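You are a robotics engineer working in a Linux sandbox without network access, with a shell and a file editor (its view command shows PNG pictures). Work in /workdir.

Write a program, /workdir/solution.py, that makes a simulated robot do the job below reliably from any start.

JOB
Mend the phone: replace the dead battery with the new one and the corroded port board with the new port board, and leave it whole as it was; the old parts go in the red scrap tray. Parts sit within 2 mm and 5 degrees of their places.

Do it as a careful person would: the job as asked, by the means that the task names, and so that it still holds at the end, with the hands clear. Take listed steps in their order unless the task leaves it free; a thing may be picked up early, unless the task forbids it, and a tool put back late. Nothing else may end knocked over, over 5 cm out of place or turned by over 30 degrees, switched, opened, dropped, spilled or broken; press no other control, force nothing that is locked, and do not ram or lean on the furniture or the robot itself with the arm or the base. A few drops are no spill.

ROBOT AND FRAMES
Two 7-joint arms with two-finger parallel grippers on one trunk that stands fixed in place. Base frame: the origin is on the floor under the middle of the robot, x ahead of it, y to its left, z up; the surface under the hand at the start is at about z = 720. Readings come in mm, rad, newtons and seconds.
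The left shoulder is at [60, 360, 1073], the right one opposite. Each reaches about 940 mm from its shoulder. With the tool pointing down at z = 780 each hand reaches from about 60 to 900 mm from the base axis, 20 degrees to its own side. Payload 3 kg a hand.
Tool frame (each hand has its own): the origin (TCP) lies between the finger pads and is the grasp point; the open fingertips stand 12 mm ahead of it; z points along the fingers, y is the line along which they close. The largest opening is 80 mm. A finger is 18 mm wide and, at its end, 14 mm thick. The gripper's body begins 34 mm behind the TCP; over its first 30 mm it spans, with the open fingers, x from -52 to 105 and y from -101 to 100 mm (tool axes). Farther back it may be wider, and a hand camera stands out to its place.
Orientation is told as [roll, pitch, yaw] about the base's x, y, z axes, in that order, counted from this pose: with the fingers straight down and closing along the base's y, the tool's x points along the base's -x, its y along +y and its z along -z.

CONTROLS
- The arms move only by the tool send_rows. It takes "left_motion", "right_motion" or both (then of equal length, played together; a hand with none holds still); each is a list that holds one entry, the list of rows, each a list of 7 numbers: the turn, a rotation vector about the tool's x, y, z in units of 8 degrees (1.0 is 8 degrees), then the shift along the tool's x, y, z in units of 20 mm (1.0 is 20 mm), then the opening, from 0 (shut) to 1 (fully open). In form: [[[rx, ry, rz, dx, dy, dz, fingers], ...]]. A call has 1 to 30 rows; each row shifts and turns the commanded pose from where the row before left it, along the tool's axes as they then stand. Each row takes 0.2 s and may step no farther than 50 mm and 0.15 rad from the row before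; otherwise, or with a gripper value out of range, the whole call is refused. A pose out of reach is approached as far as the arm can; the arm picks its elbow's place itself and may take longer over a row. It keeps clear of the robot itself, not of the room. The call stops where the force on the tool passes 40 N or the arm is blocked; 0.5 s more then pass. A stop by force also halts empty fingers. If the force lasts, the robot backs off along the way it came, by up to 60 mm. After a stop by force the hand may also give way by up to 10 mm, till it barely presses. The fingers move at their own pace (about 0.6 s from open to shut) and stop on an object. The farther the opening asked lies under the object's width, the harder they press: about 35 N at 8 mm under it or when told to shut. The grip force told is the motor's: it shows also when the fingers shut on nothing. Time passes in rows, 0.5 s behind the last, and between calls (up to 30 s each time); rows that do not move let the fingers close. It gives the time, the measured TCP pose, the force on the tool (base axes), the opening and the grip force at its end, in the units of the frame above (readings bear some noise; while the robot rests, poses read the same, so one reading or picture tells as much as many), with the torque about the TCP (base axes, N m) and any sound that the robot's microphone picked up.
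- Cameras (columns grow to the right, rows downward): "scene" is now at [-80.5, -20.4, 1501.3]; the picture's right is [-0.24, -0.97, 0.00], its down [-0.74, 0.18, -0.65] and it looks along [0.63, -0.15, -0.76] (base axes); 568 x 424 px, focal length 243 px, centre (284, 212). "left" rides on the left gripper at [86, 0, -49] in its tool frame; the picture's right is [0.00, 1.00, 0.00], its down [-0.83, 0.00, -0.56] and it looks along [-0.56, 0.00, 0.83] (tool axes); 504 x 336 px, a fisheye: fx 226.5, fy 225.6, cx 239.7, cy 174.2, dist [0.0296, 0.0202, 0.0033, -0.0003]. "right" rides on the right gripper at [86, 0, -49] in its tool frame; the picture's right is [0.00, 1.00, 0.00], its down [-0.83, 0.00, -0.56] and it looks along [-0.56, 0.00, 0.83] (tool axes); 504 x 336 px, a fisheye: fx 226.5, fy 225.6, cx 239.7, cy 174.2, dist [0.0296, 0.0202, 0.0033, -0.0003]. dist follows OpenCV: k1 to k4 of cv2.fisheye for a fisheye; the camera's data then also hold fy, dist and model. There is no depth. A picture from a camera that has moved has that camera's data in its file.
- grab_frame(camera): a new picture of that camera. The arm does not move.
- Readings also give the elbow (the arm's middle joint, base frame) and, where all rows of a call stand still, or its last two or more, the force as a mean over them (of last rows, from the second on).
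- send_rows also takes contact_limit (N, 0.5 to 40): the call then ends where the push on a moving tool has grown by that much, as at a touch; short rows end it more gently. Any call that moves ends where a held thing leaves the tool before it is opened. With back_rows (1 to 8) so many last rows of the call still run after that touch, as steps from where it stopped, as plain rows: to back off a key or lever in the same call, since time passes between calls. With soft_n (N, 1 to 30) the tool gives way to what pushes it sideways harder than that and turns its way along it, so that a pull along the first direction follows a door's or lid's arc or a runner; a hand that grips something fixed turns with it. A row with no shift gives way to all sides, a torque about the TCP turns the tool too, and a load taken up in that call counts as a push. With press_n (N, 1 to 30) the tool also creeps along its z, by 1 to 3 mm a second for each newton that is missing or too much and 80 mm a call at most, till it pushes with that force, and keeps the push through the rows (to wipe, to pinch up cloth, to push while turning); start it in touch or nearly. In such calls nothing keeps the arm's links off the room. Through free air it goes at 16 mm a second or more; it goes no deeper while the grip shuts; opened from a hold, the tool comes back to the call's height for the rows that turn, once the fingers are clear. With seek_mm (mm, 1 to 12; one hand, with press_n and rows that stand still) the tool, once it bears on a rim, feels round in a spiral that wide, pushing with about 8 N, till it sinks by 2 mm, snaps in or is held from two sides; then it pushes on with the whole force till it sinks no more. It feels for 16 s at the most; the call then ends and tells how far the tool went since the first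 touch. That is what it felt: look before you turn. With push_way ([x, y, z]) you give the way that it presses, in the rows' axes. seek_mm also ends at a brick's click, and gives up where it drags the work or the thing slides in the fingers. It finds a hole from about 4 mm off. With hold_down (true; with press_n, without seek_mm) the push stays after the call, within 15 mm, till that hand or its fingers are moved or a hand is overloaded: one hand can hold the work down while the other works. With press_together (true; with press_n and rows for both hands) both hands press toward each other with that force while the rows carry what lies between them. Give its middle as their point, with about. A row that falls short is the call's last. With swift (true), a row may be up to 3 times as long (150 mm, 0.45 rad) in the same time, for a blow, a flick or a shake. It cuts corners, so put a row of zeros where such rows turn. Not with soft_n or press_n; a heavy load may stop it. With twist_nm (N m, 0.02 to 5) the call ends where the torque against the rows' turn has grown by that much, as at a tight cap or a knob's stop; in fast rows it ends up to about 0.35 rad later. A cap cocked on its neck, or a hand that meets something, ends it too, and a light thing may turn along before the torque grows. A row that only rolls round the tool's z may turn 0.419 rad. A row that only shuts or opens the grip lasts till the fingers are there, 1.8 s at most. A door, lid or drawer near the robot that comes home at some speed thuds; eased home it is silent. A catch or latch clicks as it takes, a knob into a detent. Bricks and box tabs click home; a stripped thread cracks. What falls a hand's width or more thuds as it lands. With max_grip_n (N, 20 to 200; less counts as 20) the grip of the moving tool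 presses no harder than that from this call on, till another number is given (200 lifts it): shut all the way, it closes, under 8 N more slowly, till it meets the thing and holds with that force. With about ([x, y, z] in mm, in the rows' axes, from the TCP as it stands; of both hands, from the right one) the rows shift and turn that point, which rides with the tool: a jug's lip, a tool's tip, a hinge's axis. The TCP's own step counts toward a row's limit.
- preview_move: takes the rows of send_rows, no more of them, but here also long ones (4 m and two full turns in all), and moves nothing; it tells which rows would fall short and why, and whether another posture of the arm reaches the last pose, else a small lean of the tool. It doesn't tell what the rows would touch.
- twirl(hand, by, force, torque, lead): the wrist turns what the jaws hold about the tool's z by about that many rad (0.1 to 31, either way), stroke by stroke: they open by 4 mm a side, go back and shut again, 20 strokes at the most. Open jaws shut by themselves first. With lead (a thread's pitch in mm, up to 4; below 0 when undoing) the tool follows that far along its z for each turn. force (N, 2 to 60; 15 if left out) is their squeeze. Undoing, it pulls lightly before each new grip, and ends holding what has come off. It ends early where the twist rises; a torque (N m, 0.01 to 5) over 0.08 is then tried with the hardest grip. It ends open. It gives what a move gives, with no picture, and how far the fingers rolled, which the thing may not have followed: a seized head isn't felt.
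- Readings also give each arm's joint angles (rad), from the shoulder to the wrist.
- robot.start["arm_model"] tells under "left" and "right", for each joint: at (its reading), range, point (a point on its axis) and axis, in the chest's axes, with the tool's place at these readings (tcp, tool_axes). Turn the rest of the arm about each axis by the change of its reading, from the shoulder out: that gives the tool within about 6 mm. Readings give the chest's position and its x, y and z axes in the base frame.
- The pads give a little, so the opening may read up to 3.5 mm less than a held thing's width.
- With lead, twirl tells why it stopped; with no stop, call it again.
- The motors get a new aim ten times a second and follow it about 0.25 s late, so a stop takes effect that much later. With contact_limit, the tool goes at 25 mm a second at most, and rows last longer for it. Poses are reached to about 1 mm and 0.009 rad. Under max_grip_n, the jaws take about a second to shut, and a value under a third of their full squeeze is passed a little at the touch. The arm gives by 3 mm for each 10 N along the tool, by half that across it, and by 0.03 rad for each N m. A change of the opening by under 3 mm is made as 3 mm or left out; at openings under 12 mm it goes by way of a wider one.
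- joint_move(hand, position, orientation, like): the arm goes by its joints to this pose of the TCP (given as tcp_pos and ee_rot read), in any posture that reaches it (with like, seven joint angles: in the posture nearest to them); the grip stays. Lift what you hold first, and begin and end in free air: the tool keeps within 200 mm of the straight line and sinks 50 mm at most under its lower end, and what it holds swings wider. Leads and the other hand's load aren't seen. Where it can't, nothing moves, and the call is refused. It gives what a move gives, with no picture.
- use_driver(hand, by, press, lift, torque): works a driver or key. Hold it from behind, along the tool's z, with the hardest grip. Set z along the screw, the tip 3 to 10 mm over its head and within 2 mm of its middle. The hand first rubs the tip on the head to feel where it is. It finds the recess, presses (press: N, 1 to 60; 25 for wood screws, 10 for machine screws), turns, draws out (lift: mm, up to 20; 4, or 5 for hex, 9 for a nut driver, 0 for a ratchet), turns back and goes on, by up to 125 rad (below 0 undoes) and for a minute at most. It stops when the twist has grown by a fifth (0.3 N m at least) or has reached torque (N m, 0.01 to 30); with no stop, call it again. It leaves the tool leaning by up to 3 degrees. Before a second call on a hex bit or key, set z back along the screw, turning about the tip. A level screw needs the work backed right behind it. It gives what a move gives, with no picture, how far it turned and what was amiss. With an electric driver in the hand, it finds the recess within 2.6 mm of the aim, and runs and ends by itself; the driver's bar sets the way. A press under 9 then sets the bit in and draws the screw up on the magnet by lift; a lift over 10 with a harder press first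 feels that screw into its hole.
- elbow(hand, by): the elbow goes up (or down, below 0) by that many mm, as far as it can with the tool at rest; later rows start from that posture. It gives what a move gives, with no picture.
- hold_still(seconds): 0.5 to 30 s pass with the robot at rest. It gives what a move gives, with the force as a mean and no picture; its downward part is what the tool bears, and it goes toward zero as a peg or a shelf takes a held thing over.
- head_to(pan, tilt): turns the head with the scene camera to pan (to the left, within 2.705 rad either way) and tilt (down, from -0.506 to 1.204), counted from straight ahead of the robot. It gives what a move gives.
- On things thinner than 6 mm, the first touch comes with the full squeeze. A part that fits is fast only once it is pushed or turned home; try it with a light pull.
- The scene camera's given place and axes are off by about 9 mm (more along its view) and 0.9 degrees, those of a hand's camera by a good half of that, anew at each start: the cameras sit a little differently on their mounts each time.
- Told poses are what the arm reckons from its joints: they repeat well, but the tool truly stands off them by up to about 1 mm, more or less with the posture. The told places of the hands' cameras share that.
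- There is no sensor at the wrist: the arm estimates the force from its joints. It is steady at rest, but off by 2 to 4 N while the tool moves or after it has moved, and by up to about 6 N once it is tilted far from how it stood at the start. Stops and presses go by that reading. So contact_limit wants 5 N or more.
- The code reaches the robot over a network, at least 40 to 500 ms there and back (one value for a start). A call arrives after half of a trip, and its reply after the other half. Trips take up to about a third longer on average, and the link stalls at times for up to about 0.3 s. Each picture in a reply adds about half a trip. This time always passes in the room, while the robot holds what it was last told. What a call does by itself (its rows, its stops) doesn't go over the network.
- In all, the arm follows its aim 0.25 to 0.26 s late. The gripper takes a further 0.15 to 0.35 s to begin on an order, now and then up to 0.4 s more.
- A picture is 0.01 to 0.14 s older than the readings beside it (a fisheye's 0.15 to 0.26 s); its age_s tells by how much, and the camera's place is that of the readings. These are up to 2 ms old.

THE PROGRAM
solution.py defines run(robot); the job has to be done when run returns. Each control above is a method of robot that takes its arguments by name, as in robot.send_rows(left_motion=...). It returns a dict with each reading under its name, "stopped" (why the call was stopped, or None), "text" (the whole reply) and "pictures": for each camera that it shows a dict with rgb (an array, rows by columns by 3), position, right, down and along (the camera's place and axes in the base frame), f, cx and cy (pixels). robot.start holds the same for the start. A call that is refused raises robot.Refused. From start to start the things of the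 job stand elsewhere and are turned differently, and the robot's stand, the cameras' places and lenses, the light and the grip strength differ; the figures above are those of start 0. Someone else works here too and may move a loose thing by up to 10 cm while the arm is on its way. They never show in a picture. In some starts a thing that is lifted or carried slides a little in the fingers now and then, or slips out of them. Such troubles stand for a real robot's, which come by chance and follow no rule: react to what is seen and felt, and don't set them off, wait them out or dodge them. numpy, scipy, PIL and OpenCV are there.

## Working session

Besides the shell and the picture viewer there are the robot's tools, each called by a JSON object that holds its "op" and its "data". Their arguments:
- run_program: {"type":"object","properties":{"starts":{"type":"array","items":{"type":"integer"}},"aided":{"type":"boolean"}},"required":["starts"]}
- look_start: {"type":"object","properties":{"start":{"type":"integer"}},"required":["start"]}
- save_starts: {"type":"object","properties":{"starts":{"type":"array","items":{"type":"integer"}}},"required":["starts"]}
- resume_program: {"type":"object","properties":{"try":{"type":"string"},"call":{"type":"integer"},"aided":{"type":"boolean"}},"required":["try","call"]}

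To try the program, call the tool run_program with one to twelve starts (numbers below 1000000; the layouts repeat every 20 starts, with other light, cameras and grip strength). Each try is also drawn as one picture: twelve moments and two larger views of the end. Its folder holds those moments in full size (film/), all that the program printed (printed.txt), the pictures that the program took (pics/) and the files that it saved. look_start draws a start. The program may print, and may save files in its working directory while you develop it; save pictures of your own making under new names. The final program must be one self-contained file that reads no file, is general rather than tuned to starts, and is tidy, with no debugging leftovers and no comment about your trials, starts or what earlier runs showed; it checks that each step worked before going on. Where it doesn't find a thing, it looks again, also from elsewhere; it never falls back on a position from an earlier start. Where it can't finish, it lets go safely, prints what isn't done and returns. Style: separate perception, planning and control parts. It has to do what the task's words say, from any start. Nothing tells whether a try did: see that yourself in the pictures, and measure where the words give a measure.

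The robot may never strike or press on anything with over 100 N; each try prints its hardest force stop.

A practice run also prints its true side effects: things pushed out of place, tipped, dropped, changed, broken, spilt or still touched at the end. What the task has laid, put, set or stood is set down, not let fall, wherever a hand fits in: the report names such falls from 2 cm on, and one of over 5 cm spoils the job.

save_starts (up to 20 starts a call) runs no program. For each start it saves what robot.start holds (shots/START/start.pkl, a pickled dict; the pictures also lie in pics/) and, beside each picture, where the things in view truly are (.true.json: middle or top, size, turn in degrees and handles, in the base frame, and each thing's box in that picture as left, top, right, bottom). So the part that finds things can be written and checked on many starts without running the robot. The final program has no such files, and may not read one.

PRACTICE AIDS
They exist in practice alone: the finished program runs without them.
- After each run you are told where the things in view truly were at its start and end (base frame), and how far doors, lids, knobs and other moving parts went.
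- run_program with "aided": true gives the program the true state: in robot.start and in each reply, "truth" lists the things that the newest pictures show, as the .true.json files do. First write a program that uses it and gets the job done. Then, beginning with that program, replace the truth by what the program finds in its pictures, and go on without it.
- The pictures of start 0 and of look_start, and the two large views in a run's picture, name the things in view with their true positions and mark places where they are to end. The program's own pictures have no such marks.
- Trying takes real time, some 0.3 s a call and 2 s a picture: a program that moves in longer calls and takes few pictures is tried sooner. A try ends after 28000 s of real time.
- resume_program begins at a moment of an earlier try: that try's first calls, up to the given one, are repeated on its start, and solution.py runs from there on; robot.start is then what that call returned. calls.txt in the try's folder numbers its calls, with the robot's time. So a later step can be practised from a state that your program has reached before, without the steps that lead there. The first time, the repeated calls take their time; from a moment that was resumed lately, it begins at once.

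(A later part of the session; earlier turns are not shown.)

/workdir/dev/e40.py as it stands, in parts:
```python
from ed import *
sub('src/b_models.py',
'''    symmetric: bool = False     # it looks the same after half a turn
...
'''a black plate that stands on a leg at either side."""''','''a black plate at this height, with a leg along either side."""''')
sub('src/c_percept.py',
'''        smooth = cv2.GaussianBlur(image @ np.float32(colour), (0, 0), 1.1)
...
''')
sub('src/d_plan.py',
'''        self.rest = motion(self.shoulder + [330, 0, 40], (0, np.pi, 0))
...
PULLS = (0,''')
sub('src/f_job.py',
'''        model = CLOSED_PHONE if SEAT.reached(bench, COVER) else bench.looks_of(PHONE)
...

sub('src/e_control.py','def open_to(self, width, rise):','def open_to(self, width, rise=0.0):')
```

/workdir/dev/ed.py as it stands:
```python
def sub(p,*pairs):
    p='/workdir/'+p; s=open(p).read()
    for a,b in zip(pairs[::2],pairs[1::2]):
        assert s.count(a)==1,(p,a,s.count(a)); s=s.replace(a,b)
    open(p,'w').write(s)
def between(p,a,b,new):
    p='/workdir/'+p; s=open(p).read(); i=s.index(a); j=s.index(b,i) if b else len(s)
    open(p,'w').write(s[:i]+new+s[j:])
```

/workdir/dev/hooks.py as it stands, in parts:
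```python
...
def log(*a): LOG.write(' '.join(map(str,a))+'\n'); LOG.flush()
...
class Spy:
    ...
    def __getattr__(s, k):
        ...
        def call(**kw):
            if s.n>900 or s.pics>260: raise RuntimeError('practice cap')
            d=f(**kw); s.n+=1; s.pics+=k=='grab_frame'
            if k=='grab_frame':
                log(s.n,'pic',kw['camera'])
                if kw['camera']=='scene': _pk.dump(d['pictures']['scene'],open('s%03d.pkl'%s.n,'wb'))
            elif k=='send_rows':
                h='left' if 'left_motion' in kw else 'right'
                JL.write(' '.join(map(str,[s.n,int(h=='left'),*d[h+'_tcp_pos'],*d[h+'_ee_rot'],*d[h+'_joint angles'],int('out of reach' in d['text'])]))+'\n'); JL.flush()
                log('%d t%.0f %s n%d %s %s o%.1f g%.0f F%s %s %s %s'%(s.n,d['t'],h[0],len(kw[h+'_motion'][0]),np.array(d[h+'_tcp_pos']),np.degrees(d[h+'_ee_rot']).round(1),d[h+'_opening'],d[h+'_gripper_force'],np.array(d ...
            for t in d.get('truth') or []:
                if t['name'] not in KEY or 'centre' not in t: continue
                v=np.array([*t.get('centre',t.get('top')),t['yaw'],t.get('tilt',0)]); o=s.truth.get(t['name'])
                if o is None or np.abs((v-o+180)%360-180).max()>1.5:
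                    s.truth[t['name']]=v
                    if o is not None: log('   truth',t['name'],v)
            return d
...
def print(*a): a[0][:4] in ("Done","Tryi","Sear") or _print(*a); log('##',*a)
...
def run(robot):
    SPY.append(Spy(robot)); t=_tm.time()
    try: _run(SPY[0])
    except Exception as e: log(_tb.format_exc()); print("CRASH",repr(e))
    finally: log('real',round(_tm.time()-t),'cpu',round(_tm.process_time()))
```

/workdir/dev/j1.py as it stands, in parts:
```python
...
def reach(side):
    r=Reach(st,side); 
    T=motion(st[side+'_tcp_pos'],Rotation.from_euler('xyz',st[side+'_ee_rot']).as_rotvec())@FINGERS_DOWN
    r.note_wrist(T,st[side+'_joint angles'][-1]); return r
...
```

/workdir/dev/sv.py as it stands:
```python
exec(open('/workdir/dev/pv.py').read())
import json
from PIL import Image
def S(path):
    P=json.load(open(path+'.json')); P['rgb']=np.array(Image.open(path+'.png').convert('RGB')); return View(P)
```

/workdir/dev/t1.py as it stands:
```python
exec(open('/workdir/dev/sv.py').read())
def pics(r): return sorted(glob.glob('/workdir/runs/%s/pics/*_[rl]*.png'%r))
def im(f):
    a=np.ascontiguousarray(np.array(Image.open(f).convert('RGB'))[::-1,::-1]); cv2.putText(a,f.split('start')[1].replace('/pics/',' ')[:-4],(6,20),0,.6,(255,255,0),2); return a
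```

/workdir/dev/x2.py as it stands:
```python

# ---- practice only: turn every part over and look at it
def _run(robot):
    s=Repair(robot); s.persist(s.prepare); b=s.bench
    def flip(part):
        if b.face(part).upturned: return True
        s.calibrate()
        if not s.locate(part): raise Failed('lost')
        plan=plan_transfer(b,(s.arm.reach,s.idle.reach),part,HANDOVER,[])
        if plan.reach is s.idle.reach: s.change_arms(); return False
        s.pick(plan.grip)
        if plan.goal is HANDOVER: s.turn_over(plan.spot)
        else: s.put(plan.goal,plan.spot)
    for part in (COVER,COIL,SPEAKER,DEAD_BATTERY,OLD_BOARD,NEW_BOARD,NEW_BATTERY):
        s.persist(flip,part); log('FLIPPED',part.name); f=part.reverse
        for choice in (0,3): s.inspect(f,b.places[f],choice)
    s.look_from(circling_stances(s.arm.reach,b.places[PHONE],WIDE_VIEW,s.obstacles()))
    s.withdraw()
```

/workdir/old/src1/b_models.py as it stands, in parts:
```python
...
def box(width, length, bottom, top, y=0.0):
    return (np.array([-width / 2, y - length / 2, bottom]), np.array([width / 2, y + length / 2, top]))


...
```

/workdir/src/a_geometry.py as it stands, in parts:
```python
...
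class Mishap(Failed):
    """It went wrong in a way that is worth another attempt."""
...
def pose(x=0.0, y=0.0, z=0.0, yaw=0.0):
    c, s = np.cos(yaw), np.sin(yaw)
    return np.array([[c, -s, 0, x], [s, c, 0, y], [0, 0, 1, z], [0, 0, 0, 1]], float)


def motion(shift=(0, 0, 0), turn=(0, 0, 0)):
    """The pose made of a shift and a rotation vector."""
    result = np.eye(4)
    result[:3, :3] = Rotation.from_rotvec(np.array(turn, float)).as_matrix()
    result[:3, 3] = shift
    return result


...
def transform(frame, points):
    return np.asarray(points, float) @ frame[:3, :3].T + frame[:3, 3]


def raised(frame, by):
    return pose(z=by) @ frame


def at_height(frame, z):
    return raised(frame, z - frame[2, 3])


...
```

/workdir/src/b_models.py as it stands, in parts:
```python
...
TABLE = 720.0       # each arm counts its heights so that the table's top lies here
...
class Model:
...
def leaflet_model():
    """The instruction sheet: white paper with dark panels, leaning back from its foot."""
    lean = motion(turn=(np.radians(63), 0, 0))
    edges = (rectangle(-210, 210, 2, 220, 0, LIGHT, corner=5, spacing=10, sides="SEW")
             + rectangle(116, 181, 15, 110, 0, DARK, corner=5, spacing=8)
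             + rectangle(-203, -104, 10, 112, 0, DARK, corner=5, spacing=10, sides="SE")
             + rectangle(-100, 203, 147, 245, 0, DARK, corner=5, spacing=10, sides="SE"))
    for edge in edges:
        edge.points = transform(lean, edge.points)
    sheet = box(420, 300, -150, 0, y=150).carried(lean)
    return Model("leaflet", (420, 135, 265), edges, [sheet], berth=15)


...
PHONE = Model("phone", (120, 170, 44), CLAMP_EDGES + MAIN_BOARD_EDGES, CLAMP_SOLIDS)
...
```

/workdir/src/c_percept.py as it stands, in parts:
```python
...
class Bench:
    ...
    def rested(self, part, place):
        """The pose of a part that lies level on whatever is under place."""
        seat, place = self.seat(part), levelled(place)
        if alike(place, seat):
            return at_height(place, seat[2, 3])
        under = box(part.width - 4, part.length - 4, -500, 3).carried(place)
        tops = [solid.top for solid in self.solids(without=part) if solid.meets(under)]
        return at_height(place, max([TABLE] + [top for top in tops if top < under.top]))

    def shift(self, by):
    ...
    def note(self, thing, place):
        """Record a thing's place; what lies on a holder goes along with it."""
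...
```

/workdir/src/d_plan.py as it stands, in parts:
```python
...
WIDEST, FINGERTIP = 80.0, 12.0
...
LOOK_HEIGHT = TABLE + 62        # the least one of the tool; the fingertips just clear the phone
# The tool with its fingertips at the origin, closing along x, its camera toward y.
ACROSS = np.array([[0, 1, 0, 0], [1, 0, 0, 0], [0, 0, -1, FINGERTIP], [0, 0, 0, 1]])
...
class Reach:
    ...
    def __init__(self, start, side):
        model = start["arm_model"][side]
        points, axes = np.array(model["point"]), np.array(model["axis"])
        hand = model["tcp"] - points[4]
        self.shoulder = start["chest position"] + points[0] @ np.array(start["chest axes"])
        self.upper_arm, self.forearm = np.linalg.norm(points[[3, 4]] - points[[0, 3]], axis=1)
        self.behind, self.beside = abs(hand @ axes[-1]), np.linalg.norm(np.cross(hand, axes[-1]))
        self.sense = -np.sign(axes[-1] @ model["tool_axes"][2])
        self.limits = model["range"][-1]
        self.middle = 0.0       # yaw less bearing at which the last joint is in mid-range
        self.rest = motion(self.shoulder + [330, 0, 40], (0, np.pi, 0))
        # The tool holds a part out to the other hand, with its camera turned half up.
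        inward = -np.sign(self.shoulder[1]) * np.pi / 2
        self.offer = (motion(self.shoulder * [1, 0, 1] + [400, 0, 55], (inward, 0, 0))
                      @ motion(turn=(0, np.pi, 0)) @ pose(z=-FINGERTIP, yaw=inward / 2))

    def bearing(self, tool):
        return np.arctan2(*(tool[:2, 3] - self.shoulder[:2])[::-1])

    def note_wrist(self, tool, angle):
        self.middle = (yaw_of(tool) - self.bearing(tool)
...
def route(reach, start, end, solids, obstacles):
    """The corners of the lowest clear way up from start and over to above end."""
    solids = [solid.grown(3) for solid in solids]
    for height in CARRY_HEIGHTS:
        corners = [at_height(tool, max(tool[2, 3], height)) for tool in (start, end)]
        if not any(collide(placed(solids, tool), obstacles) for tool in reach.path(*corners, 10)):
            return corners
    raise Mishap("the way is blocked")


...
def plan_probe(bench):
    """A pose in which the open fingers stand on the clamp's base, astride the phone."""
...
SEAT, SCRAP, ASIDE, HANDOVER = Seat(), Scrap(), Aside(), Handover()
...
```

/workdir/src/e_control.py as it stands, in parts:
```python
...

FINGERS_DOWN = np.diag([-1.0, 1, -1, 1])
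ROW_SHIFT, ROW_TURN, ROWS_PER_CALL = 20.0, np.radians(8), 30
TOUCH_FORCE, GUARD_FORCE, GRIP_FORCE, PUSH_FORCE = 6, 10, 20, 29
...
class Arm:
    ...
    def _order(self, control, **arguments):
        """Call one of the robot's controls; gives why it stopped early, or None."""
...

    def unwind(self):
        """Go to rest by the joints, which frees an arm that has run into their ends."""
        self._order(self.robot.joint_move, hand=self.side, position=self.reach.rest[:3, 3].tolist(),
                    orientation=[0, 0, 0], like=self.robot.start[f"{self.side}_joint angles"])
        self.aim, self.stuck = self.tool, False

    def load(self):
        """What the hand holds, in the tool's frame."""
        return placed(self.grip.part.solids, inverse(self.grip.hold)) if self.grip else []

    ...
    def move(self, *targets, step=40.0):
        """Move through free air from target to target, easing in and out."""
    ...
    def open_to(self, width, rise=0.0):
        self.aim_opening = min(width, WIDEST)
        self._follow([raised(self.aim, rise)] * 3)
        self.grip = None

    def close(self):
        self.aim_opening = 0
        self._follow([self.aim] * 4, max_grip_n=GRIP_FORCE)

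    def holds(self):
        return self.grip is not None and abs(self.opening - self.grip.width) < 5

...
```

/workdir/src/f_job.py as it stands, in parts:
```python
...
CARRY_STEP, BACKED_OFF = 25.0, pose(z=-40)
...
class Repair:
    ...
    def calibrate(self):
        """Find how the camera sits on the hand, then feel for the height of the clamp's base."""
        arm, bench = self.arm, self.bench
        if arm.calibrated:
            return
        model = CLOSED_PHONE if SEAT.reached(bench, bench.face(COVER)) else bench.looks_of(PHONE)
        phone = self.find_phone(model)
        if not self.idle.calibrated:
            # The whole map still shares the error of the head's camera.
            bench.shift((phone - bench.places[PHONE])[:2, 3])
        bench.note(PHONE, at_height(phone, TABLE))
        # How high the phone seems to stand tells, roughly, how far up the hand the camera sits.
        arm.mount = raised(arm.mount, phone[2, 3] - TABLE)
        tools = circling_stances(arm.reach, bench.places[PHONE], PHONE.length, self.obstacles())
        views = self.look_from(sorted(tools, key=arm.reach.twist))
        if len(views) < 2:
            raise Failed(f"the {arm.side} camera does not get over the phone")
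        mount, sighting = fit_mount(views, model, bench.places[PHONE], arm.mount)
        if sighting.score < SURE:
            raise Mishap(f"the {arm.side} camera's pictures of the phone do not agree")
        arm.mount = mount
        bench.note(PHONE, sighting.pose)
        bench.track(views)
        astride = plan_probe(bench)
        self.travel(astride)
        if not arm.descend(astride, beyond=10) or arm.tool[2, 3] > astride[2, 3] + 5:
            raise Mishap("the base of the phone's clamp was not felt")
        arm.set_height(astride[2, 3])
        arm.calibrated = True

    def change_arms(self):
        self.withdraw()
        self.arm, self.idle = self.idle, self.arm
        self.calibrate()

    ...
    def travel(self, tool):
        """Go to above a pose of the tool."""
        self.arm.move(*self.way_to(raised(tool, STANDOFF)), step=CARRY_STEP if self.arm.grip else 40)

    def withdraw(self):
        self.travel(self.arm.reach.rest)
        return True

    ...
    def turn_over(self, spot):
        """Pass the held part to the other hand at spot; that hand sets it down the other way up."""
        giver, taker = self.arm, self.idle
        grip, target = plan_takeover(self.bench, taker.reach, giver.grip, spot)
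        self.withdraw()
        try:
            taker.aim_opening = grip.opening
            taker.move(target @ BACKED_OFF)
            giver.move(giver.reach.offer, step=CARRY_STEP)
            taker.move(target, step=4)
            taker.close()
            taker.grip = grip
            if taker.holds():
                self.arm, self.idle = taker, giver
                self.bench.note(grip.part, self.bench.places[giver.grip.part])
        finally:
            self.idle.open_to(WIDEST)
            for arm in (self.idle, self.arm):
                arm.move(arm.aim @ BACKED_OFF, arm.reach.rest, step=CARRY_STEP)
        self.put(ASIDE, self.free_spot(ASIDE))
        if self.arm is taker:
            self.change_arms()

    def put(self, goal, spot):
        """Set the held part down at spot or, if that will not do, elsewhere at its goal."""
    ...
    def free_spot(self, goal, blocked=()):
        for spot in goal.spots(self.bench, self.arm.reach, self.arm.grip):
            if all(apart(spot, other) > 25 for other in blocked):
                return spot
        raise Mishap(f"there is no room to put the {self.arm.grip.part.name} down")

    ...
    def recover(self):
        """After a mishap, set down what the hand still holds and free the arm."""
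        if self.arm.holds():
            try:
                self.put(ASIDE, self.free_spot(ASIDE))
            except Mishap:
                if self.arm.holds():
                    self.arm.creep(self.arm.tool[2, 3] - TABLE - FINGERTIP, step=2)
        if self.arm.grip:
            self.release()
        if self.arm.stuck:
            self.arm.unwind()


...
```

```bash
cd /workdir; sed -i 's/print("CRASH",repr(e))/print("CRASH",repr(e)[:120])/; s/log(_tb.format_exc())/log(_tb.format_exc()[:2500])/' dev/hooks.py; for k in 4 7 10 15; do echo == $k; grep -n -E "FLIP|STOP|##" runs/032_start$k/log.txt | cut -c1-170 | head -24; done
```

```text
== 4
73:FLIPPED back cover
128:FLIPPED coil plate
183:FLIPPED loudspeaker
240:FLIPPED dead battery
326:249 t595 r n30 [ 454.6 -230.3  992.7] [-0.1  0.3 33.8] o42.9 g18 F[-1.4  0.2  0.1]   STOP stopped in row 22 (right hand): the arm was blocked (forearm on something ou
328:## Trying again: the right hand was stopped in row 22 (right hand): the arm was blocked (forearm on something outside); the commanded pose is now the measured one.
352:267 t636 r n30 [ 461.5 -285.   968.9] [-0.3 -0.5 38.5] o42.9 g18 F[-1.2 -0.1  0.3]   STOP stopped in row 19 (right hand): the arm was blocked (forearm on something ou
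354:## Trying again: the right hand was stopped in row 19 (right hand): the arm was blocked (forearm on something outside); the commanded pose is now the measured one.
402:FLIPPED corroded port board
443:333 t794 r n24 [ 405.3 -285.6 1123.8] [17.9  8.2 -6.3] o25.5 g0 F[-0.2  0.9  0.7]  thud STOP stopped in row 8 (right hand): the held thing left the tool; the commande
448:## Trying again: the right hand was stopped in row 8 (right hand): the held thing left the tool; the commanded pose is now the measured one.
497:FLIPPED new port board
558:FLIPPED new battery
== 7
49:43 t94 l n30 [623.3 146.7 877.3] [   0.    -0.2 -128. ] o39.9 g0 F[ 1.  -0.1  1.5]  thud STOP stopped in row 15 (left hand): the held thing left the tool; the commande
51:## Trying again: the left hand was stopped in row 15 (left hand): the held thing left the tool; the commanded pose is now the measured one.
94:FLIPPED back cover
149:FLIPPED coil plate
201:FLIPPED loudspeaker
247:## CRASH Mishap("the base of the phone's clamp was not felt")
== 10
74:FLIPPED back cover
130:FLIPPED coil plate
184:FLIPPED loudspeaker
242:FLIPPED dead battery
307:232 t547 r n21 [ 434.5 -181.7 1123.3] [ 48. -26.  10.] o38.2 g0 F[-0.1 -1.9 -1.2]   STOP stopped in row 13 (right hand): the arm was blocked; the commanded pose is no
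309:234 t551 r n17 [ 428.1 -211.8 1147.1] [ 47.9 -26.1  10. ] o79.9 g0 F[-0.4 -1.3 -1.4]   STOP stopped in row 5 (right hand): the arm was blocked; the commanded pose is 
310:## Trying again: the right hand was stopped in row 5 (right hand): the arm was blocked; the commanded pose is now the measured one.
342:257 t610 r n12 [ 429.1 -210.1 1146.4] [ 48.4 -26.2   9.7] o59.0 g0 F[-0.3 -0.5 -0.1]   STOP stopped in row 3 (right hand): the arm was blocked; the commanded pose is 
344:259 t612 r n17 [ 428.6 -211.7 1148.6] [ 48.3 -26.2   9.7] o79.9 g0 F[ 0.2 -0.8 -0.8]   STOP stopped in row 2 (right hand): the arm was blocked (forearm on something o
345:## Trying again: the right hand was stopped in row 2 (right hand): the arm was blocked (forearm on something outside); the commanded pose is now the measured one.
375:280 t658 r n12 [ 428.8 -209.3 1148.3] [ 48.7 -26.3   9.8] o54.2 g0 F[-0.4 -0.8 -0.9]   STOP stopped in row 3 (right hand): the arm was blocked; the commanded pose is 
377:282 t661 r n17 [ 428.6 -211.6 1149.1] [ 48.5 -26.2   9.8] o79.6 g0 F[-0.2 -1.5 -0.8]   STOP stopped in row 2 (right hand): the arm was blocked; the commanded pose is 
378:## Trying again: the right hand was stopped in row 2 (right hand): the arm was blocked; the commanded pose is now the measured one.
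410:304 t708 r n12 [ 429.6 -210.3 1149.6] [ 48.9 -26.3   9.5] o58.5 g0 F[-0.7 -1.  -1.3]   STOP stopped in row 3 (right hand): the arm was blocked (forearm on something o
412:306 t711 r n17 [ 429.4 -213.1 1149.6] [ 49.1 -26.2   9.4] o79.6 g0 F[-1.1 -1.6 -2. ]   STOP stopped in row 2 (right hand): the arm was blocked (forearm on something o
413:## Trying again: the right hand was stopped in row 2 (right hand): the arm was blocked (forearm on something outside); the commanded pose is now the measured one.
444:328 t760 r n12 [ 434.6 -191.1 1146.8] [ 54.  -28.6   8.9] o45.2 g0 F[-1.2 -1.5 -0.4]   STOP stopped in row 4 (right hand): the arm was blocked; the commanded pose is 
446:330 t763 r n18 [ 433.2 -193.6 1148.6] [ 53.9 -28.5   9.1] o79.9 g0 F[-2.1 -2.4 -0.7]   STOP stopped in row 2 (right hand): the arm was blocked; the commanded pose is 
447:## Trying again: the right hand was stopped in row 2 (right hand): the arm was blocked; the commanded pose is now the measured one.
478:352 t809 r n11 [ 433.2 -192.6 1147.7] [ 54.3 -28.7   8.8] o52.6 g0 F[-1.1 -2.  -0.5]   STOP stopped in row 2 (right hand): the arm was blocked (forearm on something o
480:354 t812 r n18 [ 432.3 -195.3 1148.7] [ 53.9 -28.5   9.1] o79.6 g0 F[-0.7 -1.7  0. ]   STOP stopped in row 2 (right hand): the arm was blocked; the commanded pose is 
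481:## Trying again: the right hand was stopped in row 2 (right hand): the arm was blocked; the commanded pose is now the measured one.
512:375 t859 r n11 [ 432.9 -194.1 1148.5] [ 54.2 -28.7   8.9] o58.7 g0 F[ 0.2 -1.9  0.6]   STOP stopped in row 2 (right hand): the arm was blocked (forearm on something o
514:377 t862 r n18 [ 432.  -196.7 1147.8] [ 54.3 -28.6   9. ] o79.7 g0 F[-0.8 -2.4 -1.2]   STOP stopped in row 2 (right hand): the arm was blocked (forearm on something o
== 15
73:FLIPPED back cover
118:FLIPPED coil plate
163:FLIPPED loudspeaker
194:163 t386 r n24 [ 407.  -276.3 1122.1] [20.   9.9 -7. ] o31.9 g0 F[-2.7 -3.2  1.4]  thud STOP stopped in row 8 (right hand): the held thing left the tool; the commande
198:## Trying again: the right hand was stopped in row 8 (right hand): the held thing left the tool; the commanded pose is now the measured one.
207:## Searching for the dead battery.
327:232 t555 r n2 [ 358.7 -450.4 1169.8] [-1.2  0.   0.2] o52.6 g0 F[-0.7  6.1 -0.7]   STOP stopped in row 2 (right hand): the force on the tool passed its limit at 49 N 
328:## Trying again: the right hand was stopped in row 2 (right hand): the force on the tool passed its limit at 49 N (the readings are from after the stop); the commande
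336:## Searching for the dead battery.
446:288 t693 r n2 [ 358.9 -449.9 1167.6] [-0.7  0.1  0. ] o52.6 g0 F[-3.2  2.9 -1.4]   STOP stopped in row 2 (right hand): the force on the tool passed its limit at 44 N 
447:## Trying again: the right hand was stopped in row 2 (right hand): the force on the tool passed its limit at 44 N (the readings are from after the stop); the commande
455:## Searching for the dead battery.
572:350 t836 r n2 [ 358.3 -449.8 1169.3] [-0.7 -0.2  0.1] o52.6 g0 F[-1.8  6.3 -1.1]   STOP stopped in row 2 (right hand): the force on the tool passed its limit at 44 N 
573:## Trying again: the right hand was stopped in row 2 (right hand): the force on the tool passed its limit at 44 N (the readings are from after the stop); the commande
581:## Searching for the dead battery.
646:    s.persist(flip,part); log('FLIPPED',part.name); f=part.reverse
1457:## CRASH KeyError(Model(name='dead battery', size=(44, 58, 4.6), edges=[Edge(points=array([[[-7. , 23.9,  5. ]],
```

```bash
cd /workdir; sed -n 243,312p runs/032_start10/log.txt | cut -c1-130 | grep -v pic | tail -50; awk '$1>=180 && $1<=234 && $2==0 {print $1,$3,$4,$5,$8,"|",$9,$10,$11,$12,$13,$14,$15}' runs/032_start10/joints.txt | awk 'NR%2==0'; sed -n 236,246p runs/032_start7/log.txt | cut -c1-150;  grep -n -B8 "Traceback" runs/032_start7/log.txt | cut -c1-140
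```

```text
187 t466 l n23 [672.3 -89.9 825.7] [ -0.2  -0.3 150. ] o76.3 g0 F[ 0.9  0.5 -0.1]   
188 t466 l n1 [672.3 -89.9 825.8] [ -0.2  -0.3 150. ] o76.3 g0 F[ 0.8  0.5 -0.1]   
190 t470 l n15 [ 644.5 -127.   825.7] [  -0.2    0.  -150.4] o76.3 g0 F[ 0.7 -0.3 -0.9]   
191 t471 l n1 [ 644.4 -127.   825.6] [  -0.2    0.  -150.4] o76.3 g0 F[ 0.7 -0.3 -0.9]   
193 t475 l n15 [ 618.4 -117.7  826.3] [  0.1  -0.1 -90. ] o76.3 g0 F[-0.5  0.5 -0.5]   
194 t476 l n1 [ 618.4 -117.7  826.2] [  0.1  -0.1 -90.1] o76.3 g0 F[-0.5  0.4 -0.5]   
196 t480 l n15 [669.6 -88.2 826.4] [  0.    0.  -30.4] o76.3 g0 F[-0.3  0.3 -0.4]   
197 t480 l n1 [669.6 -88.2 826.4] [  0.    0.  -30.4] o76.3 g0 F[-0.2  0.2 -0.3]   
199 t484 l n15 [ 642.2 -128.4  826.2] [ 0.3  0.  29.8] o76.3 g0 F[ 2.   1.3 -0.2]   
200 t485 l n1 [ 642.2 -128.4  826.2] [ 0.3  0.  29.8] o76.3 g0 F[ 2.   1.2 -0.3]   
  MOUNT 5 0.97 [ 660.1 -117.7  720.     0.     0.   179.9] 1.0s
    NOTE phone [-5.  -0.6 -0.1]
202 t490 l n14 [658.6 -89.  769.2] [-0.1  0.  89.4] o76.3 g0 F[2.  0.1 0.1]   
203 t492 l n5 [658.1 -88.9 753.4] [ 0.   0.  89.8] o76.3 g0 F[ 1.2  0.8 -1.6] CL  
204 t493 l n2 [658.1 -88.8 753.6] [ 0.   0.  89.8] o76.3 g0 F[ 1.2  0.8 -1.5]   
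205 t494 l n1 [659.3 -87.9 753.5] [ 0.   0.  89.8] o76.3 g0 F[ 0.4  0.5 -2.8]   
206 t497 l n28 [659.5 -88.3 747.8] [ 0.   0.  89.8] o76.3 g0 F[ 0.3  0.8 -2.2] CL  touch
  HEIGHT left 0.5 [-3.7 -0.4  8.5  0.1  0.   0. ]
207 t500 l n12 [762.   39.  800.5] [ 0.3 -0.1 45.1] o76.3 g0 F[2.3 0.8 0.1]   
208 t501 l n1 [762.   39.  800.5] [ 0.2 -0.1 45.1] o76.3 g0 F[2.3 0.7 0. ]   
210 t503 l n6 [722.1  78.6 800.6] [ 0.2 -0.1 45.1] o76.3 g0 F[1.2 1.3 0.4]   
211 t504 l n1 [722.2  78.6 800.5] [ 0.3 -0.1 45.1] o76.3 g0 F[1.2 1.3 0.4]   
  SPOT 212 dead battery 0.94 [ 743.8   15.2  720.     0.     0.  -179.3] vs guess [ 1.1 -0.2  0.   0.8]  0.1s
213 t506 l n5 [699.2  70.6 835.5] [ 0.2 -0.1 45.1] o76.3 g0 F[ 1.6  0.5 -0.5]   
214 t507 l n1 [699.3  70.6 835.4] [ 0.3 -0.1 45.1] o76.3 g0 F[ 1.6  0.6 -0.5]   
216 t509 l n6 [659.8 110.4 834.9] [ 0.2 -0.1 45.1] o76.3 g0 F[ 0.9  0.1 -0.3]   
217 t510 l n1 [659.9 110.3 834.9] [ 0.3 -0.1 45.1] o76.3 g0 F[ 0.9 -0.1 -0.4]   
  SPOT 218 dead battery 0.88 [ 744.1   15.1  720.     0.     0.  -179.2] vs guess [ 0.8 -0.1  0.   0.9]  0.1s
219 t512 l n10 [715.9 -52.1 812.9] [ 0.3 -0.1 45.1] o76.3 g0 F[-0.7  1.9 -1. ]   
220 t513 l n1 [715.9 -52.  813. ] [ 0.2 -0.1 45.1] o76.3 g0 F[-0.7  2.  -1. ]   
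222 t515 l n6 [676.6 -12.7 812.9] [ 0.2 -0.1 45.1] o76.3 g0 F[ 0.4 -0.1 -0.2]   
223 t516 l n1 [676.7 -12.7 812.8] [ 0.3 -0.1 45.1] o76.3 g0 F[ 0.4 -0.1 -0.2]   
  SPOT 224 corroded port board 0.91 [659.7 -68.5 755.5   0.    0.  180. ] vs guess [ 0.4 -0.3  0.   0. ] seat [ 0.2 -0.3  0.   0. 
  PLAN corroded port board Handover [  0.    0.    0.9   0.    0.  180. ] 5 3 [ 459.9   -0.9 1128.   -90.   -45.    -0. ] 0.0s
225 t524 l n29 [659.6 -68.2 776.3] [  0.    0.  -89.9] o48.6 g0 F[ 0.3 -0.3 -0.7]   
226 t525 l n2 [659.7 -68.2 776.4] [  0.1   0.  -89.9] o48.6 g0 F[ 0.3 -0.4 -0.5]   
227 t529 l n21 [660.  -68.2 768.6] [  0.1   0.  -89.9] o48.6 g0 F[ 1.1  1.2 -0.2] CL  touch
228 t531 l n4 [660.  -68.2 768.6] [  0.1   0.  -90. ] o47.9 g18 F[ 1.7  1.1 -0.3]   
229 t533 l n5 [659.6 -68.3 777.5] [  0.1   0.  -90. ] o43.0 g16 F[ 1.1  1.1 -1.2]   
   truth corroded port board [ 660.  -69.  766. -180.    0.]
230 t540 l n30 [ 432.2  294.5 1068.7] [ -0.1   0.4 -14.1] o43.0 g16 F[ 1.6  1.2 -1. ]   
   truth corroded port board [ 432.  295. 1057. -104.    0.]
231 t543 l n11 [ 390.3  360.2 1121.7] [ 0.   0.1 -0.1] o43.0 g16 F[ 2.4 -0.8 -1.3]   
   truth corroded port board [ 391.  360. 1110.  -90.    0.]
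232 t547 r n21 [ 434.5 -181.7 1123.3] [ 48. -26.  10.] o38.2 g0 F[-0.1 -1.9 -1.2]   STOP stopped in row 13 (right hand): the arm w
233 t549 r n3 [ 434.3 -181.5 1123.4] [ 48. -26.  10.] o79.9 g0 F[-0.3 -1.7 -0.6]   
234 t551 r n17 [ 428.1 -211.8 1147.1] [ 47.9 -26.1  10. ] o79.9 g0 F[-0.4 -1.3 -1.4]   STOP stopped in row 5 (right hand): the arm
## Trying again: the right hand was stopped in row 5 (right hand): the arm was blocked; the commanded pose is now the measured one
235 t558 l n30 [404.  -52.3 802.7] [ -0.2  -0.2 -81.9] o43.0 g16 F[ 2.   0.8 -0.3]   
   truth corroded port board [ 404.  -53.  791. -172.    0.]
233 434.3 -181.5 1123.4 0.174 | 0.935 -0.798 -0.665 2.751 0.562 0.623 -0.459
                         ~~~~~~~~~^^^^^^^^^^^^^^^^^^^^^^
  File "solution.py", line 1444, in inspect
    self.change_arms()
    ~~~~~~~~~~~~~~~~^^
  File "solution.py", line 1375, in change_arms
    self.calibrate()
    ~~~~~~~~~~~~~~^^
  File "solution.py", line 1368, in calibrate
    raise Mishap("the base of the phone's clamp was not felt")
<run_path>.Mishap: the base of the phone's clamp was not felt

222-169 pic right
223-170 t420 r n15 [722.5  21.3 826.9] [  0.1   0.2 179.9] o37.4 g0 F[-1.1  1.3 -1.5]   
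224-171 t420 r n1 [722.4  21.3 826.8] [  0.1   0.2 179.9] o37.4 g0 F[-1.1  1.3 -1.5]   
225-172 pic right
226-  MOUNT 5 0.96 [717.4  59.8 720.    0.    0.  -89.6] 0.8s
227-    NOTE phone [-3.6 -2.8  0.1]
228-173 t424 r n5 [688.   59.8 777.6] [   0.1   -0.1 -179.6] o37.4 g0 F[-0.4 -0.4  0.2]   
229-174 t425 r n8 [689.   59.8 772.3] [  -0.1    0.2 -179.7] o37.4 g0 F[-0.1 -0.4  0.4] CL  touch
230:Traceback (most recent call last):
```

View /workdir/runs/032_start10/film.png

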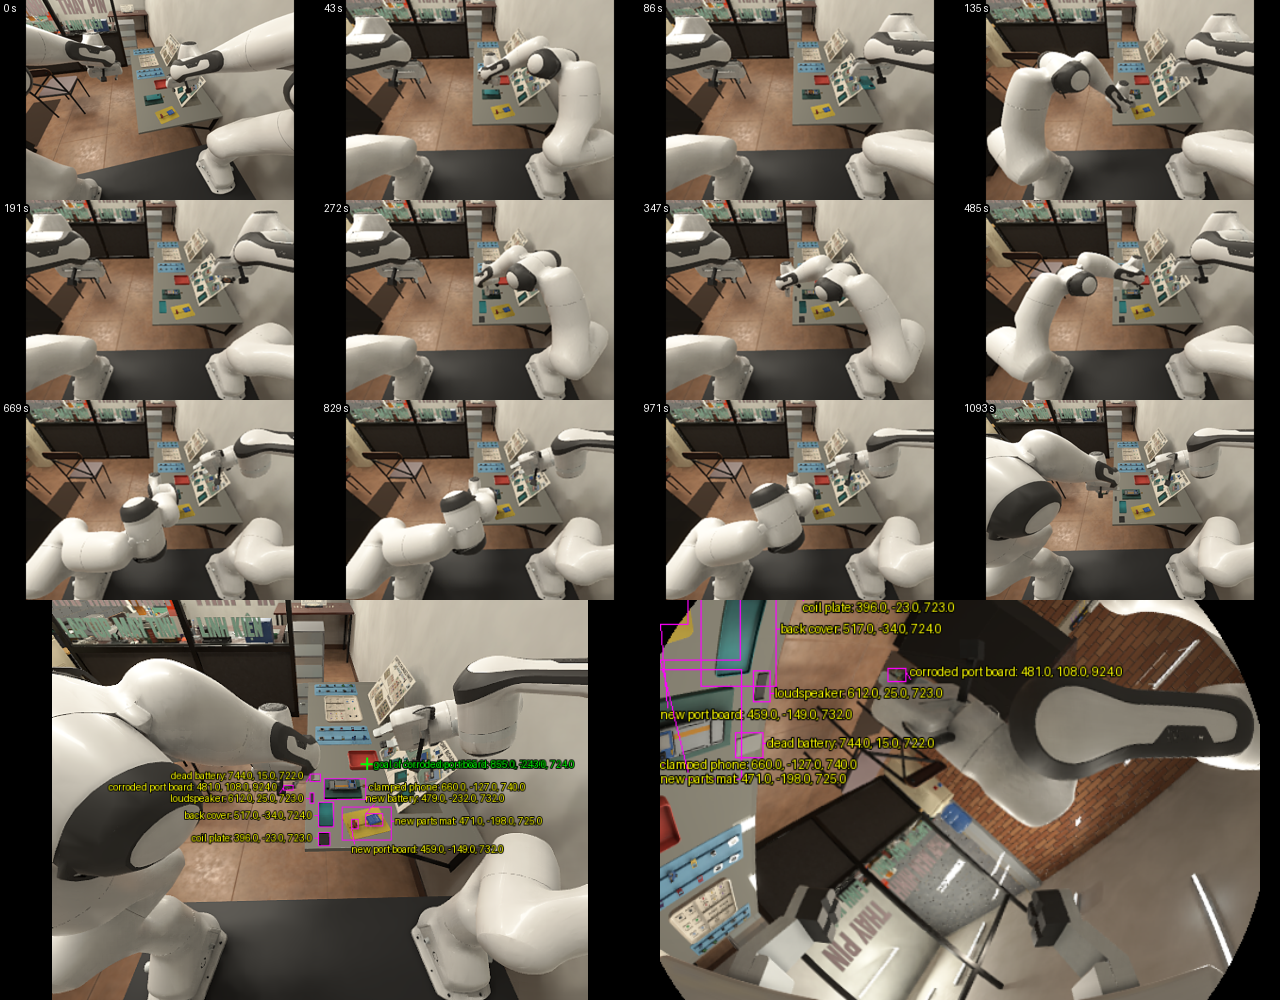

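```bash
cd /workdir; cat > dev/t5.py <<'E'
exec(open('/workdir/dev/t1.py').read())
st=pickle.load(open('/workdir/shots/5/start.pkl','rb'))
def fk(side,q):
    m=st['arm_model'][side]; P=np.array(m['point']); A=np.array(m['axis']); T=np.eye(4); out=[]
    for i in range(7):
        out.append(transform(T,P[i])+st['chest position']); T=T@motion(P[i],A[i]*(q[i]-m['at'][i]))@motion(-P[i])
    return np.array(out)
if __name__=='__main__':
  for f in sorted(glob.glob('/workdir/runs/'+sys.argv[1]+'_*/joints.txt')):
    J=np.loadtxt(f); J=J[J[:,1]==0]
    if not len(J): continue
    E=np.array([fk('right',j[8:15])[3] for j in J]); o=np.argsort(E[:,1])[:int(sys.argv[2])]
    for i in o: print(f[14:-11],int(J[i,0]),'elbow',E[i].round(),'tcp',J[i,2:5].round(),'yaw',round(np.degrees(J[i,7])),J[i,8:15])
E
python3 dev/t5.py '02[4-6]' 1; python3 dev/t5.py 032 2; awk '$1>=245 && $1<=251' runs/032_start4/joints.txt; grep -c "blocked" runs/0[12]*/log.txt runs/0[23]*/printed.txt | grep -v ":0"
```

```text
025_start404 257 elbow [ 285. -357. 1310.] tcp [ 560. -249.  771.] yaw 89 [-0.07  0.51  0.25  2.31 -0.34  0.36 -1.1 ]
025_start405 464 elbow [ -85. -408. 1361.] tcp [ 391. -361. 1114.] yaw 0 [ 0.22 -0.74 -0.19  2.62 -0.13  1.26  0.12]
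025_start406 1 elbow [ -88. -365. 1364.] tcp [ 390. -361. 1113.] yaw 0 [ 0.02 -0.73 -0.02  2.62 -0.02  1.24  0.01]
025_start407 1 elbow [ -87. -380. 1363.] tcp [ 390. -359. 1113.] yaw 0 [ 0.09 -0.73 -0.07  2.62 -0.05  1.25  0.05]
025_start408 426 elbow [ 303. -375. 1290.] tcp [ 562. -160.  780.] yaw 180 [-0.24  0.62  0.56  2.19 -0.69  0.51 -2.29]
025_start409 410 elbow [ -86. -398. 1362.] tcp [ 390. -360. 1113.] yaw 0 [ 0.17 -0.73 -0.15  2.62 -0.1   1.25  0.09]
025_start410 415 elbow [ 321. -416. 1261.] tcp [ 604. -217.  750.] yaw 70 [-0.37  0.73  0.55  2.23  0.07  0.11 -1.26]
025_start412 1 elbow [ -88. -359. 1364.] tcp [ 390. -360. 1113.] yaw 0 [-0.   -0.73  0.    2.62  0.    1.25 -0.  ]
025_start414 1 elbow [ -88. -370. 1364.] tcp [ 390. -360. 1113.] yaw 0 [ 0.04 -0.73 -0.04  2.62 -0.03  1.25  0.02]
025_start415 1 elbow [ -88. -367. 1363.] tcp [ 390. -360. 1113.] yaw 0 [ 0.03 -0.73 -0.03  2.62 -0.02  1.24  0.02]
026_start420 1 elbow [ -88. -370. 1364.] tcp [ 390. -360. 1112.] yaw 0 [ 0.05 -0.73 -0.04  2.62 -0.03  1.25  0.03]
026_start421 1 elbow [ -89. -360. 1363.] tcp [ 389. -360. 1113.] yaw 0 [-0.   -0.73  0.    2.62  0.    1.24 -0.  ]
026_start423 1 elbow [ -88. -368. 1364.] tcp [ 390. -360. 1112.] yaw 0 [ 0.04 -0.73 -0.03  2.62 -0.02  1.24  0.02]
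026_start425 375 elbow [ -88. -383. 1363.] tcp [ 390. -360. 1114.] yaw 0 [ 0.11 -0.73 -0.09  2.62 -0.06  1.25  0.05]
026_start427 1 elbow [ -87. -381. 1363.] tcp [ 390. -360. 1113.] yaw 0 [ 0.09 -0.73 -0.08  2.62 -0.06  1.25  0.05]
026_start430 234 elbow [ 284. -360. 1310.] tcp [ 512. -147.  783.] yaw 179 [-0.2   0.53  0.55  2.33 -0.67  0.43 -2.21]
026_start433 247 elbow [ 285. -365. 1309.] tcp [ 489. -150.  771.] yaw 180 [-0.22  0.53  0.56  2.39 -0.77  0.4  -2.14]
026_start438 1 elbow [ -88. -378. 1363.] tcp [ 390. -360. 1113.] yaw 0 [ 0.08 -0.73 -0.07  2.62 -0.05  1.25  0.04]
032_start10 423 elbow [   6. -543. 1338.] tcp [ 438. -168. 1144.] yaw 8 [ 0.99 -0.8  -0.72  2.71  0.86  0.68 -0.78]
032_start10 446 elbow [   5. -543. 1338.] tcp [ 439. -169. 1145.] yaw 8 [ 0.99 -0.8  -0.72  2.71  0.86  0.68 -0.78]
032_start15 194 elbow [ -51. -417. 1374.] tcp [ 420. -326. 1172.] yaw -180 [ 0.35 -0.64 -0.2   2.4  -0.12  1.37 -2.93]
032_start15 195 elbow [ -51. -417. 1374.] tcp [ 420. -326. 1172.] yaw -180 [ 0.35 -0.64 -0.2   2.4  -0.12  1.37 -2.93]
032_start4 249 elbow [  99. -490. 1370.] tcp [ 455. -230.  993.] yaw 34 [-1.81  0.52  2.14  2.57 -0.54  0.94  0.14]
032_start4 267 elbow [  80. -475. 1378.] tcp [ 462. -285.  969.] yaw 39 [-2.02  0.45  2.17  2.63 -0.51  0.83 -0.11]
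032_start7 98 elbow [ 120. -451. 1381.] tcp [ 461.  -45. 1128.] yaw 0 [ 1.44 -0.39 -1.05  2.52  1.63  1.04 -1.62]
032_start7 137 elbow [ 116. -444. 1383.] tcp [ 461.  -46. 1128.] yaw 0 [ 1.39 -0.37 -1.01  2.52  1.65  1.06 -1.62]
245 0 558.9 -18.8 777.3 0.002 0.0 1.567 -0.178 0.888 0.801 1.916 -0.935 0.764 -0.394 0
246 0 559.2 -18.8 769.5 0.0 0.0 1.567 -0.168 0.901 0.785 1.909 -0.944 0.754 -0.391 0
247 0 559.5 -18.5 769.6 0.002 0.005 1.567 -0.164 0.901 0.785 1.906 -0.942 0.761 -0.389 0
248 0 559.5 -18.9 778.4 0.002 0.005 1.567 -0.173 0.883 0.798 1.915 -0.929 0.77 -0.396 0
249 0 454.6 -230.3 992.7 -0.002 0.006 0.59 -1.815 0.515 2.138 2.573 -0.543 0.944 0.14 0
250 0 560.6 -188.1 772.3 -0.005 0.002 1.567 -0.517 0.733 0.771 2.192 -0.97 0.602 -0.585 0
251 0 561.2 -188.0 741.0 -0.005 0.002 1.567 -0.473 0.81 0.714 2.15 -1.049 0.579 -0.536 0
```

```bash
cd /workdir; cat > dev/e41.py <<'E'
from ed import *
sub('src/b_models.py',
'''    """The instruction sheet: white paper with dark panels, leaning back from its foot."""
''','''    """The instruction sheet: white paper with dark panels, leaning back from its foot.

    It stands at the back of the bench, so the hand also keeps out of the room behind it.
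    """
''',
'''    return Model("leaflet", (420, 135, 265), edges, [sheet], berth=15)
''','''    wall = box(1400, 200, 0, 800, y=335)
    return Model("leaflet", (420, 135, 265), edges, [sheet, wall], berth=15)
''')
sub('src/c_percept.py',
'''        return at_height(place, max([TABLE] + [top for top in tops if top < under.top]))
''','''        ceiling = min(under.top, TABLE + PHONE.height + 1)
        return at_height(place, max([TABLE] + [top for top in tops if top < ceiling]))
''')
sub('src/d_plan.py',
'''            return corners
    raise Mishap("the way is blocked")
''','''            break
    return corners
''')
between('src/d_plan.py','        self.rest = motion(','    def bearing','''        inward = -np.sign(self.shoulder[1])
        self.rest = motion(self.shoulder + [330, 0, 40]) @ FINGERS_DOWN
        self.hover = pose(170, 220 * inward) @ self.rest
        # The tool holds a part out to the other hand, with its camera turned half up.
        self.offer = (motion(self.hover[:3, 3] * [1, 0, 1], (inward * np.pi / 2, 0, 0))
                      @ FINGERS_DOWN @ pose(z=-FINGERTIP, yaw=inward * np.pi / 4))

''')
sub('src/d_plan.py','# The tool with its fingertips at','FINGERS_DOWN = np.diag([-1.0, 1, -1, 1])\n# The tool with its fingertips at')
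sub('src/e_control.py','FINGERS_DOWN = np.diag([-1.0, 1, -1, 1])\n','')
between('src/e_control.py','    def unwind','    def load','''    def swing_to(self, tool):
        """Go by the joints, which brings the elbow up and frees an arm that is at their ends."""
        told = raised(tool, self.height_error) @ FINGERS_DOWN
        stop = self._order(self.robot.joint_move, hand=self.side, position=told[:3, 3].tolist(),
                           orientation=Rotation.from_matrix(told[:3, :3]).as_euler("xyz").tolist(),
                           like=self.robot.start[f"{self.side}_joint angles"])
        self.aim, self.stuck = self.tool if stop else tool, False
        if stop:
            raise Mishap(f"the {self.side} hand was {stop}")

''')
sub('src/f_job.py','''        self.travel(self.arm.reach.rest)
''','''        self.travel(self.arm.reach.hover)
        self.arm.swing_to(self.arm.reach.rest)
''','self.arm.unwind()','self.arm.swing_to(self.arm.reach.rest)',
'''        astride = plan_probe(bench)
''','''        astride, arm.aim_opening = plan_probe(bench), WIDEST
''')
between('src/f_job.py','        self.withdraw()\n        try:','        self.put(ASIDE, self.free_spot(ASIDE))\n        if self.arm is taker','''        self.travel(giver.reach.hover)
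        try:
            giver.swing_to(giver.reach.offer @ BACKED_OFF)
            taker.swing_to(target @ BACKED_OFF)
            taker.open_to(grip.opening)
            giver.move(giver.reach.offer, step=10)
            taker.move(target, step=4)
            taker.close()
            taker.grip = grip
            if taker.holds():
                self.arm, self.idle = taker, giver
                self.bench.note(grip.part, self.bench.places[giver.grip.part])
            self.idle.open_to(WIDEST)
            self.idle.move(self.idle.aim @ BACKED_OFF, step=10)
        finally:
            self.idle.swing_to(self.idle.reach.rest)
            self.arm.swing_to(self.arm.reach.hover)
''')
E
cd dev; python3 e41.py; cd ..; sed -i 's/if b.face(part).upturned: return True/if b.face(part).upturned: return True/; s/        if not s.locate(part): raise Failed(.lost.)/&\n        if b.face(part).upturned: return True/' dev/x2.py
python3 - <<'E'
s=open('/workdir/dev/hooks.py').read()
s=s.replace("            elif k=='send_rows':\n","""            elif k=='joint_move':
                h=kw['hand']; log('%d t%.0f %s JM'%(s.n,d['t'],h[0]),np.array(d[h+'_tcp_pos']),'off',np.array(d[h+'_tcp_pos'])-kw['position'],np.array(d[h+'_joint angles']),np.round(d[h+'_elbow']),'o%.1f'%d[h+'_opening'],'STOP '+d['stopped'][:200] if d['stopped'] else '')
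            elif k=='send_rows':
""")
open('/workdir/dev/hooks.py','w').write(s)
E
dev/build.sh dev/hooks.py dev/x2.py; cat dev/g4.py | head -20
```

```text
1720 solution.py
from pv import *
import json
def truth(n):
    d={}
    for c in ('scene','left','right'):
        for t in json.load(open('/workdir/shots/%d/pics/000_%s.true.json'%(n,c)))['things']: d[t['name']]=t
    return d
def TP(t):
    c=t.get('centre',t.get('top')); z=t['foot_top_z'][0] if 'foot_top_z' in t else 720
    return pose(c[0],c[1],z,np.radians(t['yaw']))
if __name__=='__main__':
  for n in range(20):
    d=truth(n); PH=at_height(TP(d['back cover']),720); s=load('/workdir/shots/%d/start.pkl'%n)
    r=lambda k: desc(inverse(PH)@TP(d[k]))[[0,1,5]].round().astype(int) if k in d else None
    L=TP(d['leaflet']) if 'leaflet' in d else pose(); cl=[]
    for k in [k for k in ('new battery','new port board') if k in d]:
        p=transform(inverse(L)@TP(d[k]),[[-30,110,0],[30,110,0],[100,35,0],[-100,35,0]]); cl.append(round(-96.5-p[:,1].max()))
    print(n,desc(PH)[[0,1,5]],'mat',r('new parts mat'),'nb',r('new battery'),'np',r('new port board'),'tray',r('red scrap tray'),'leaf',r('leaflet'),cl,s['head pan, tilt'],[k for k in d if k not in('new parts mat','new battery','new port board','red scrap tray','leaflet','back cover','clamped phone')])
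  save(grid([load('/workdir/shots/%d/start.pkl'%n)['pictures']['scene']['rgb'][60:330,130:470] for n in range(20)],5),'a')
  save(big(load('/workdir/runs/009_start0/scene.pkl')['rgb'],2),'b')
```

{"op": "run_program", "data": {"starts": [7,10,15], "aided": true}}

```text
start 7: the program ran to its end; ended at 377 s after 134 calls; force stops 1, the hardest at 48 N; side effects: none; picture: runs/033_start7/film.png
truly, at the start (base frame, mm): new port board middle [698.0, -151.0, 732.0], turned -85.0 degrees; new battery middle [780.0, -130.0, 732.0], turned -70.0 degrees; back cover middle [718.0, 60.0, 759.0], turned -90.0 degrees; red scrap tray top [843.0, 255.0, 724.0], turned -90.0 degrees; camera bezel middle [633.0, 460.0, 731.0], turned -78.0 degrees; camera module middle [698.0, 459.0, 734.0], turned 105.0 degrees; new parts mat middle [746.0, -138.0, 725.0], turned -76.0 degrees; clamped phone middle [727.0, 60.0, 740.0], turned -90.0 degrees; dual sim holder middle [757.0, 458.0, 731.0], turned 87.0 degrees; red scrap tray middle [843.0, 255.0, 734.0], turned -90.0 degrees; camera bezel middle [638.0, 552.0, 731.0], turned -108.0 degrees; ribbed drying mat middle [758.0, 505.0, 725.0], turned -90.0 degrees; charge port board middle [818.0, 459.0, 732.0], turned 78.0 degrees; camera bezel middle [695.0, 551.0, 731.0], turned 77.0 degrees; dual sim holder middle [756.0, 552.0, 731.0], turned -92.0 degrees; charge port board middle [883.0, 458.0, 732.0], turned -107.0 degrees
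truly, at the end (base frame, mm): new port board middle [698.0, -151.0, 732.0], turned -85.0 degrees; new battery middle [780.0, -130.0, 732.0], turned -70.0 degrees; loudspeaker middle [669.0, 60.0, 759.0], turned -90.0 degrees; coil plate middle [712.0, 60.0, 759.0], turned -90.0 degrees; back cover middle [585.0, -93.0, 724.0], turned -180.0 degrees; dead battery middle [712.0, 60.0, 758.0], turned -90.0 degrees; corroded port board middle [669.0, 60.0, 757.0], turned -90.0 degrees; red scrap tray top [843.0, 255.0, 724.0], turned -90.0 degrees; clamped phone middle [727.0, 60.0, 740.0], turned -90.0 degrees; new parts mat middle [746.0, -138.0, 725.0], turned -76.0 degrees; red scrap tray middle [843.0, 255.0, 734.0], turned -90.0 degrees; camera bezel middle [633.0, 460.0, 731.0], turned -78.0 degrees; camera module middle [698.0, 459.0, 734.0], turned 105.0 degrees
CRASH Failed('12 attempts were not enough')

start 10: the program ran to its end; ended at 542 s after 233 calls; force stops 0; side effects: none; picture: runs/033_start10/film.png
truly, at the start (base frame, mm): new port board middle [459.0, -149.0, 732.0], turned -175.0 degrees; new battery middle [479.0, -232.0, 732.0], turned -160.0 degrees; back cover middle [660.0, -118.0, 759.0], turned -180.0 degrees; red scrap tray top [855.0, -243.0, 724.0], turned -180.0 degrees; new parts mat middle [471.0, -198.0, 725.0], turned -166.0 degrees; clamped phone middle [660.0, -127.0, 740.0], turned -180.0 degrees; leaflet middle [723.0, -439.0, 853.0], turned 180.0 degrees
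truly, at the end (base frame, mm): 
CRASH Mishap('the right hand fell short of its aim')

start 15: the program ran to its end; ended at 406 s after 206 calls; force stops 0; side effects: none; picture: runs/033_start15/film.png
truly, at the start (base frame, mm): new port board middle [388.0, -52.0, 732.0], turned 163.0 degrees; new battery middle [375.0, -136.0, 732.0], turned 178.0 degrees; back cover middle [560.0, -18.0, 759.0], turned -180.0 degrees; red scrap tray top [755.0, -143.0, 724.0], turned -180.0 degrees; leaflet middle [580.0, -379.0, 853.0], turned -179.0 degrees; new parts mat middle [380.0, -101.0, 725.0], turned 172.0 degrees; clamped phone middle [560.0, -27.0, 740.0], turned -180.0 degrees; red scrap tray middle [755.0, -143.0, 734.0], turned -180.0 degrees; camera bezel middle [960.0, 67.0, 731.0], turned -168.0 degrees; camera module middle [959.0, 2.0, 734.0], turned 15.0 degrees
truly, at the end (base frame, mm): new port board middle [388.0, -52.0, 732.0], turned 163.0 degrees; new battery middle [375.0, -136.0, 732.0], turned 178.0 degrees; loudspeaker middle [560.0, 31.0, 759.0], turned -180.0 degrees; coil plate middle [560.0, -12.0, 759.0], turned -180.0 degrees; back cover middle [563.0, -134.0, 739.0], turned 97.0 degrees; dead battery middle [560.0, -12.0, 758.0], turned -180.0 degrees; corroded port board middle [560.0, 31.0, 757.0], turned -180.0 degrees; red scrap tray top [755.0, -143.0, 724.0], turned -180.0 degrees; clamped phone middle [560.0, -27.0, 740.0], turned -180.0 degrees; red scrap tray middle [755.0, -143.0, 734.0], turned -180.0 degrees; new parts mat middle [380.0, -101.0, 725.0], turned 172.0 degrees; leaflet middle [580.0, -379.0, 853.0], turned -179.0 degrees; charge port board middle [959.0, -118.0, 732.0], turned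 -12.0 degrees; dual sim holder middle [958.0, -57.0, 731.0], turned -3.0 degrees; charge port board middle [958.0, -183.0, 732.0], turned 163.0 degrees; camera module middle [959.0, 2.0, 734.0], turned 15.0 degrees
CRASH AttributeError("'NoneType' object has no attribute 'reach'")
```

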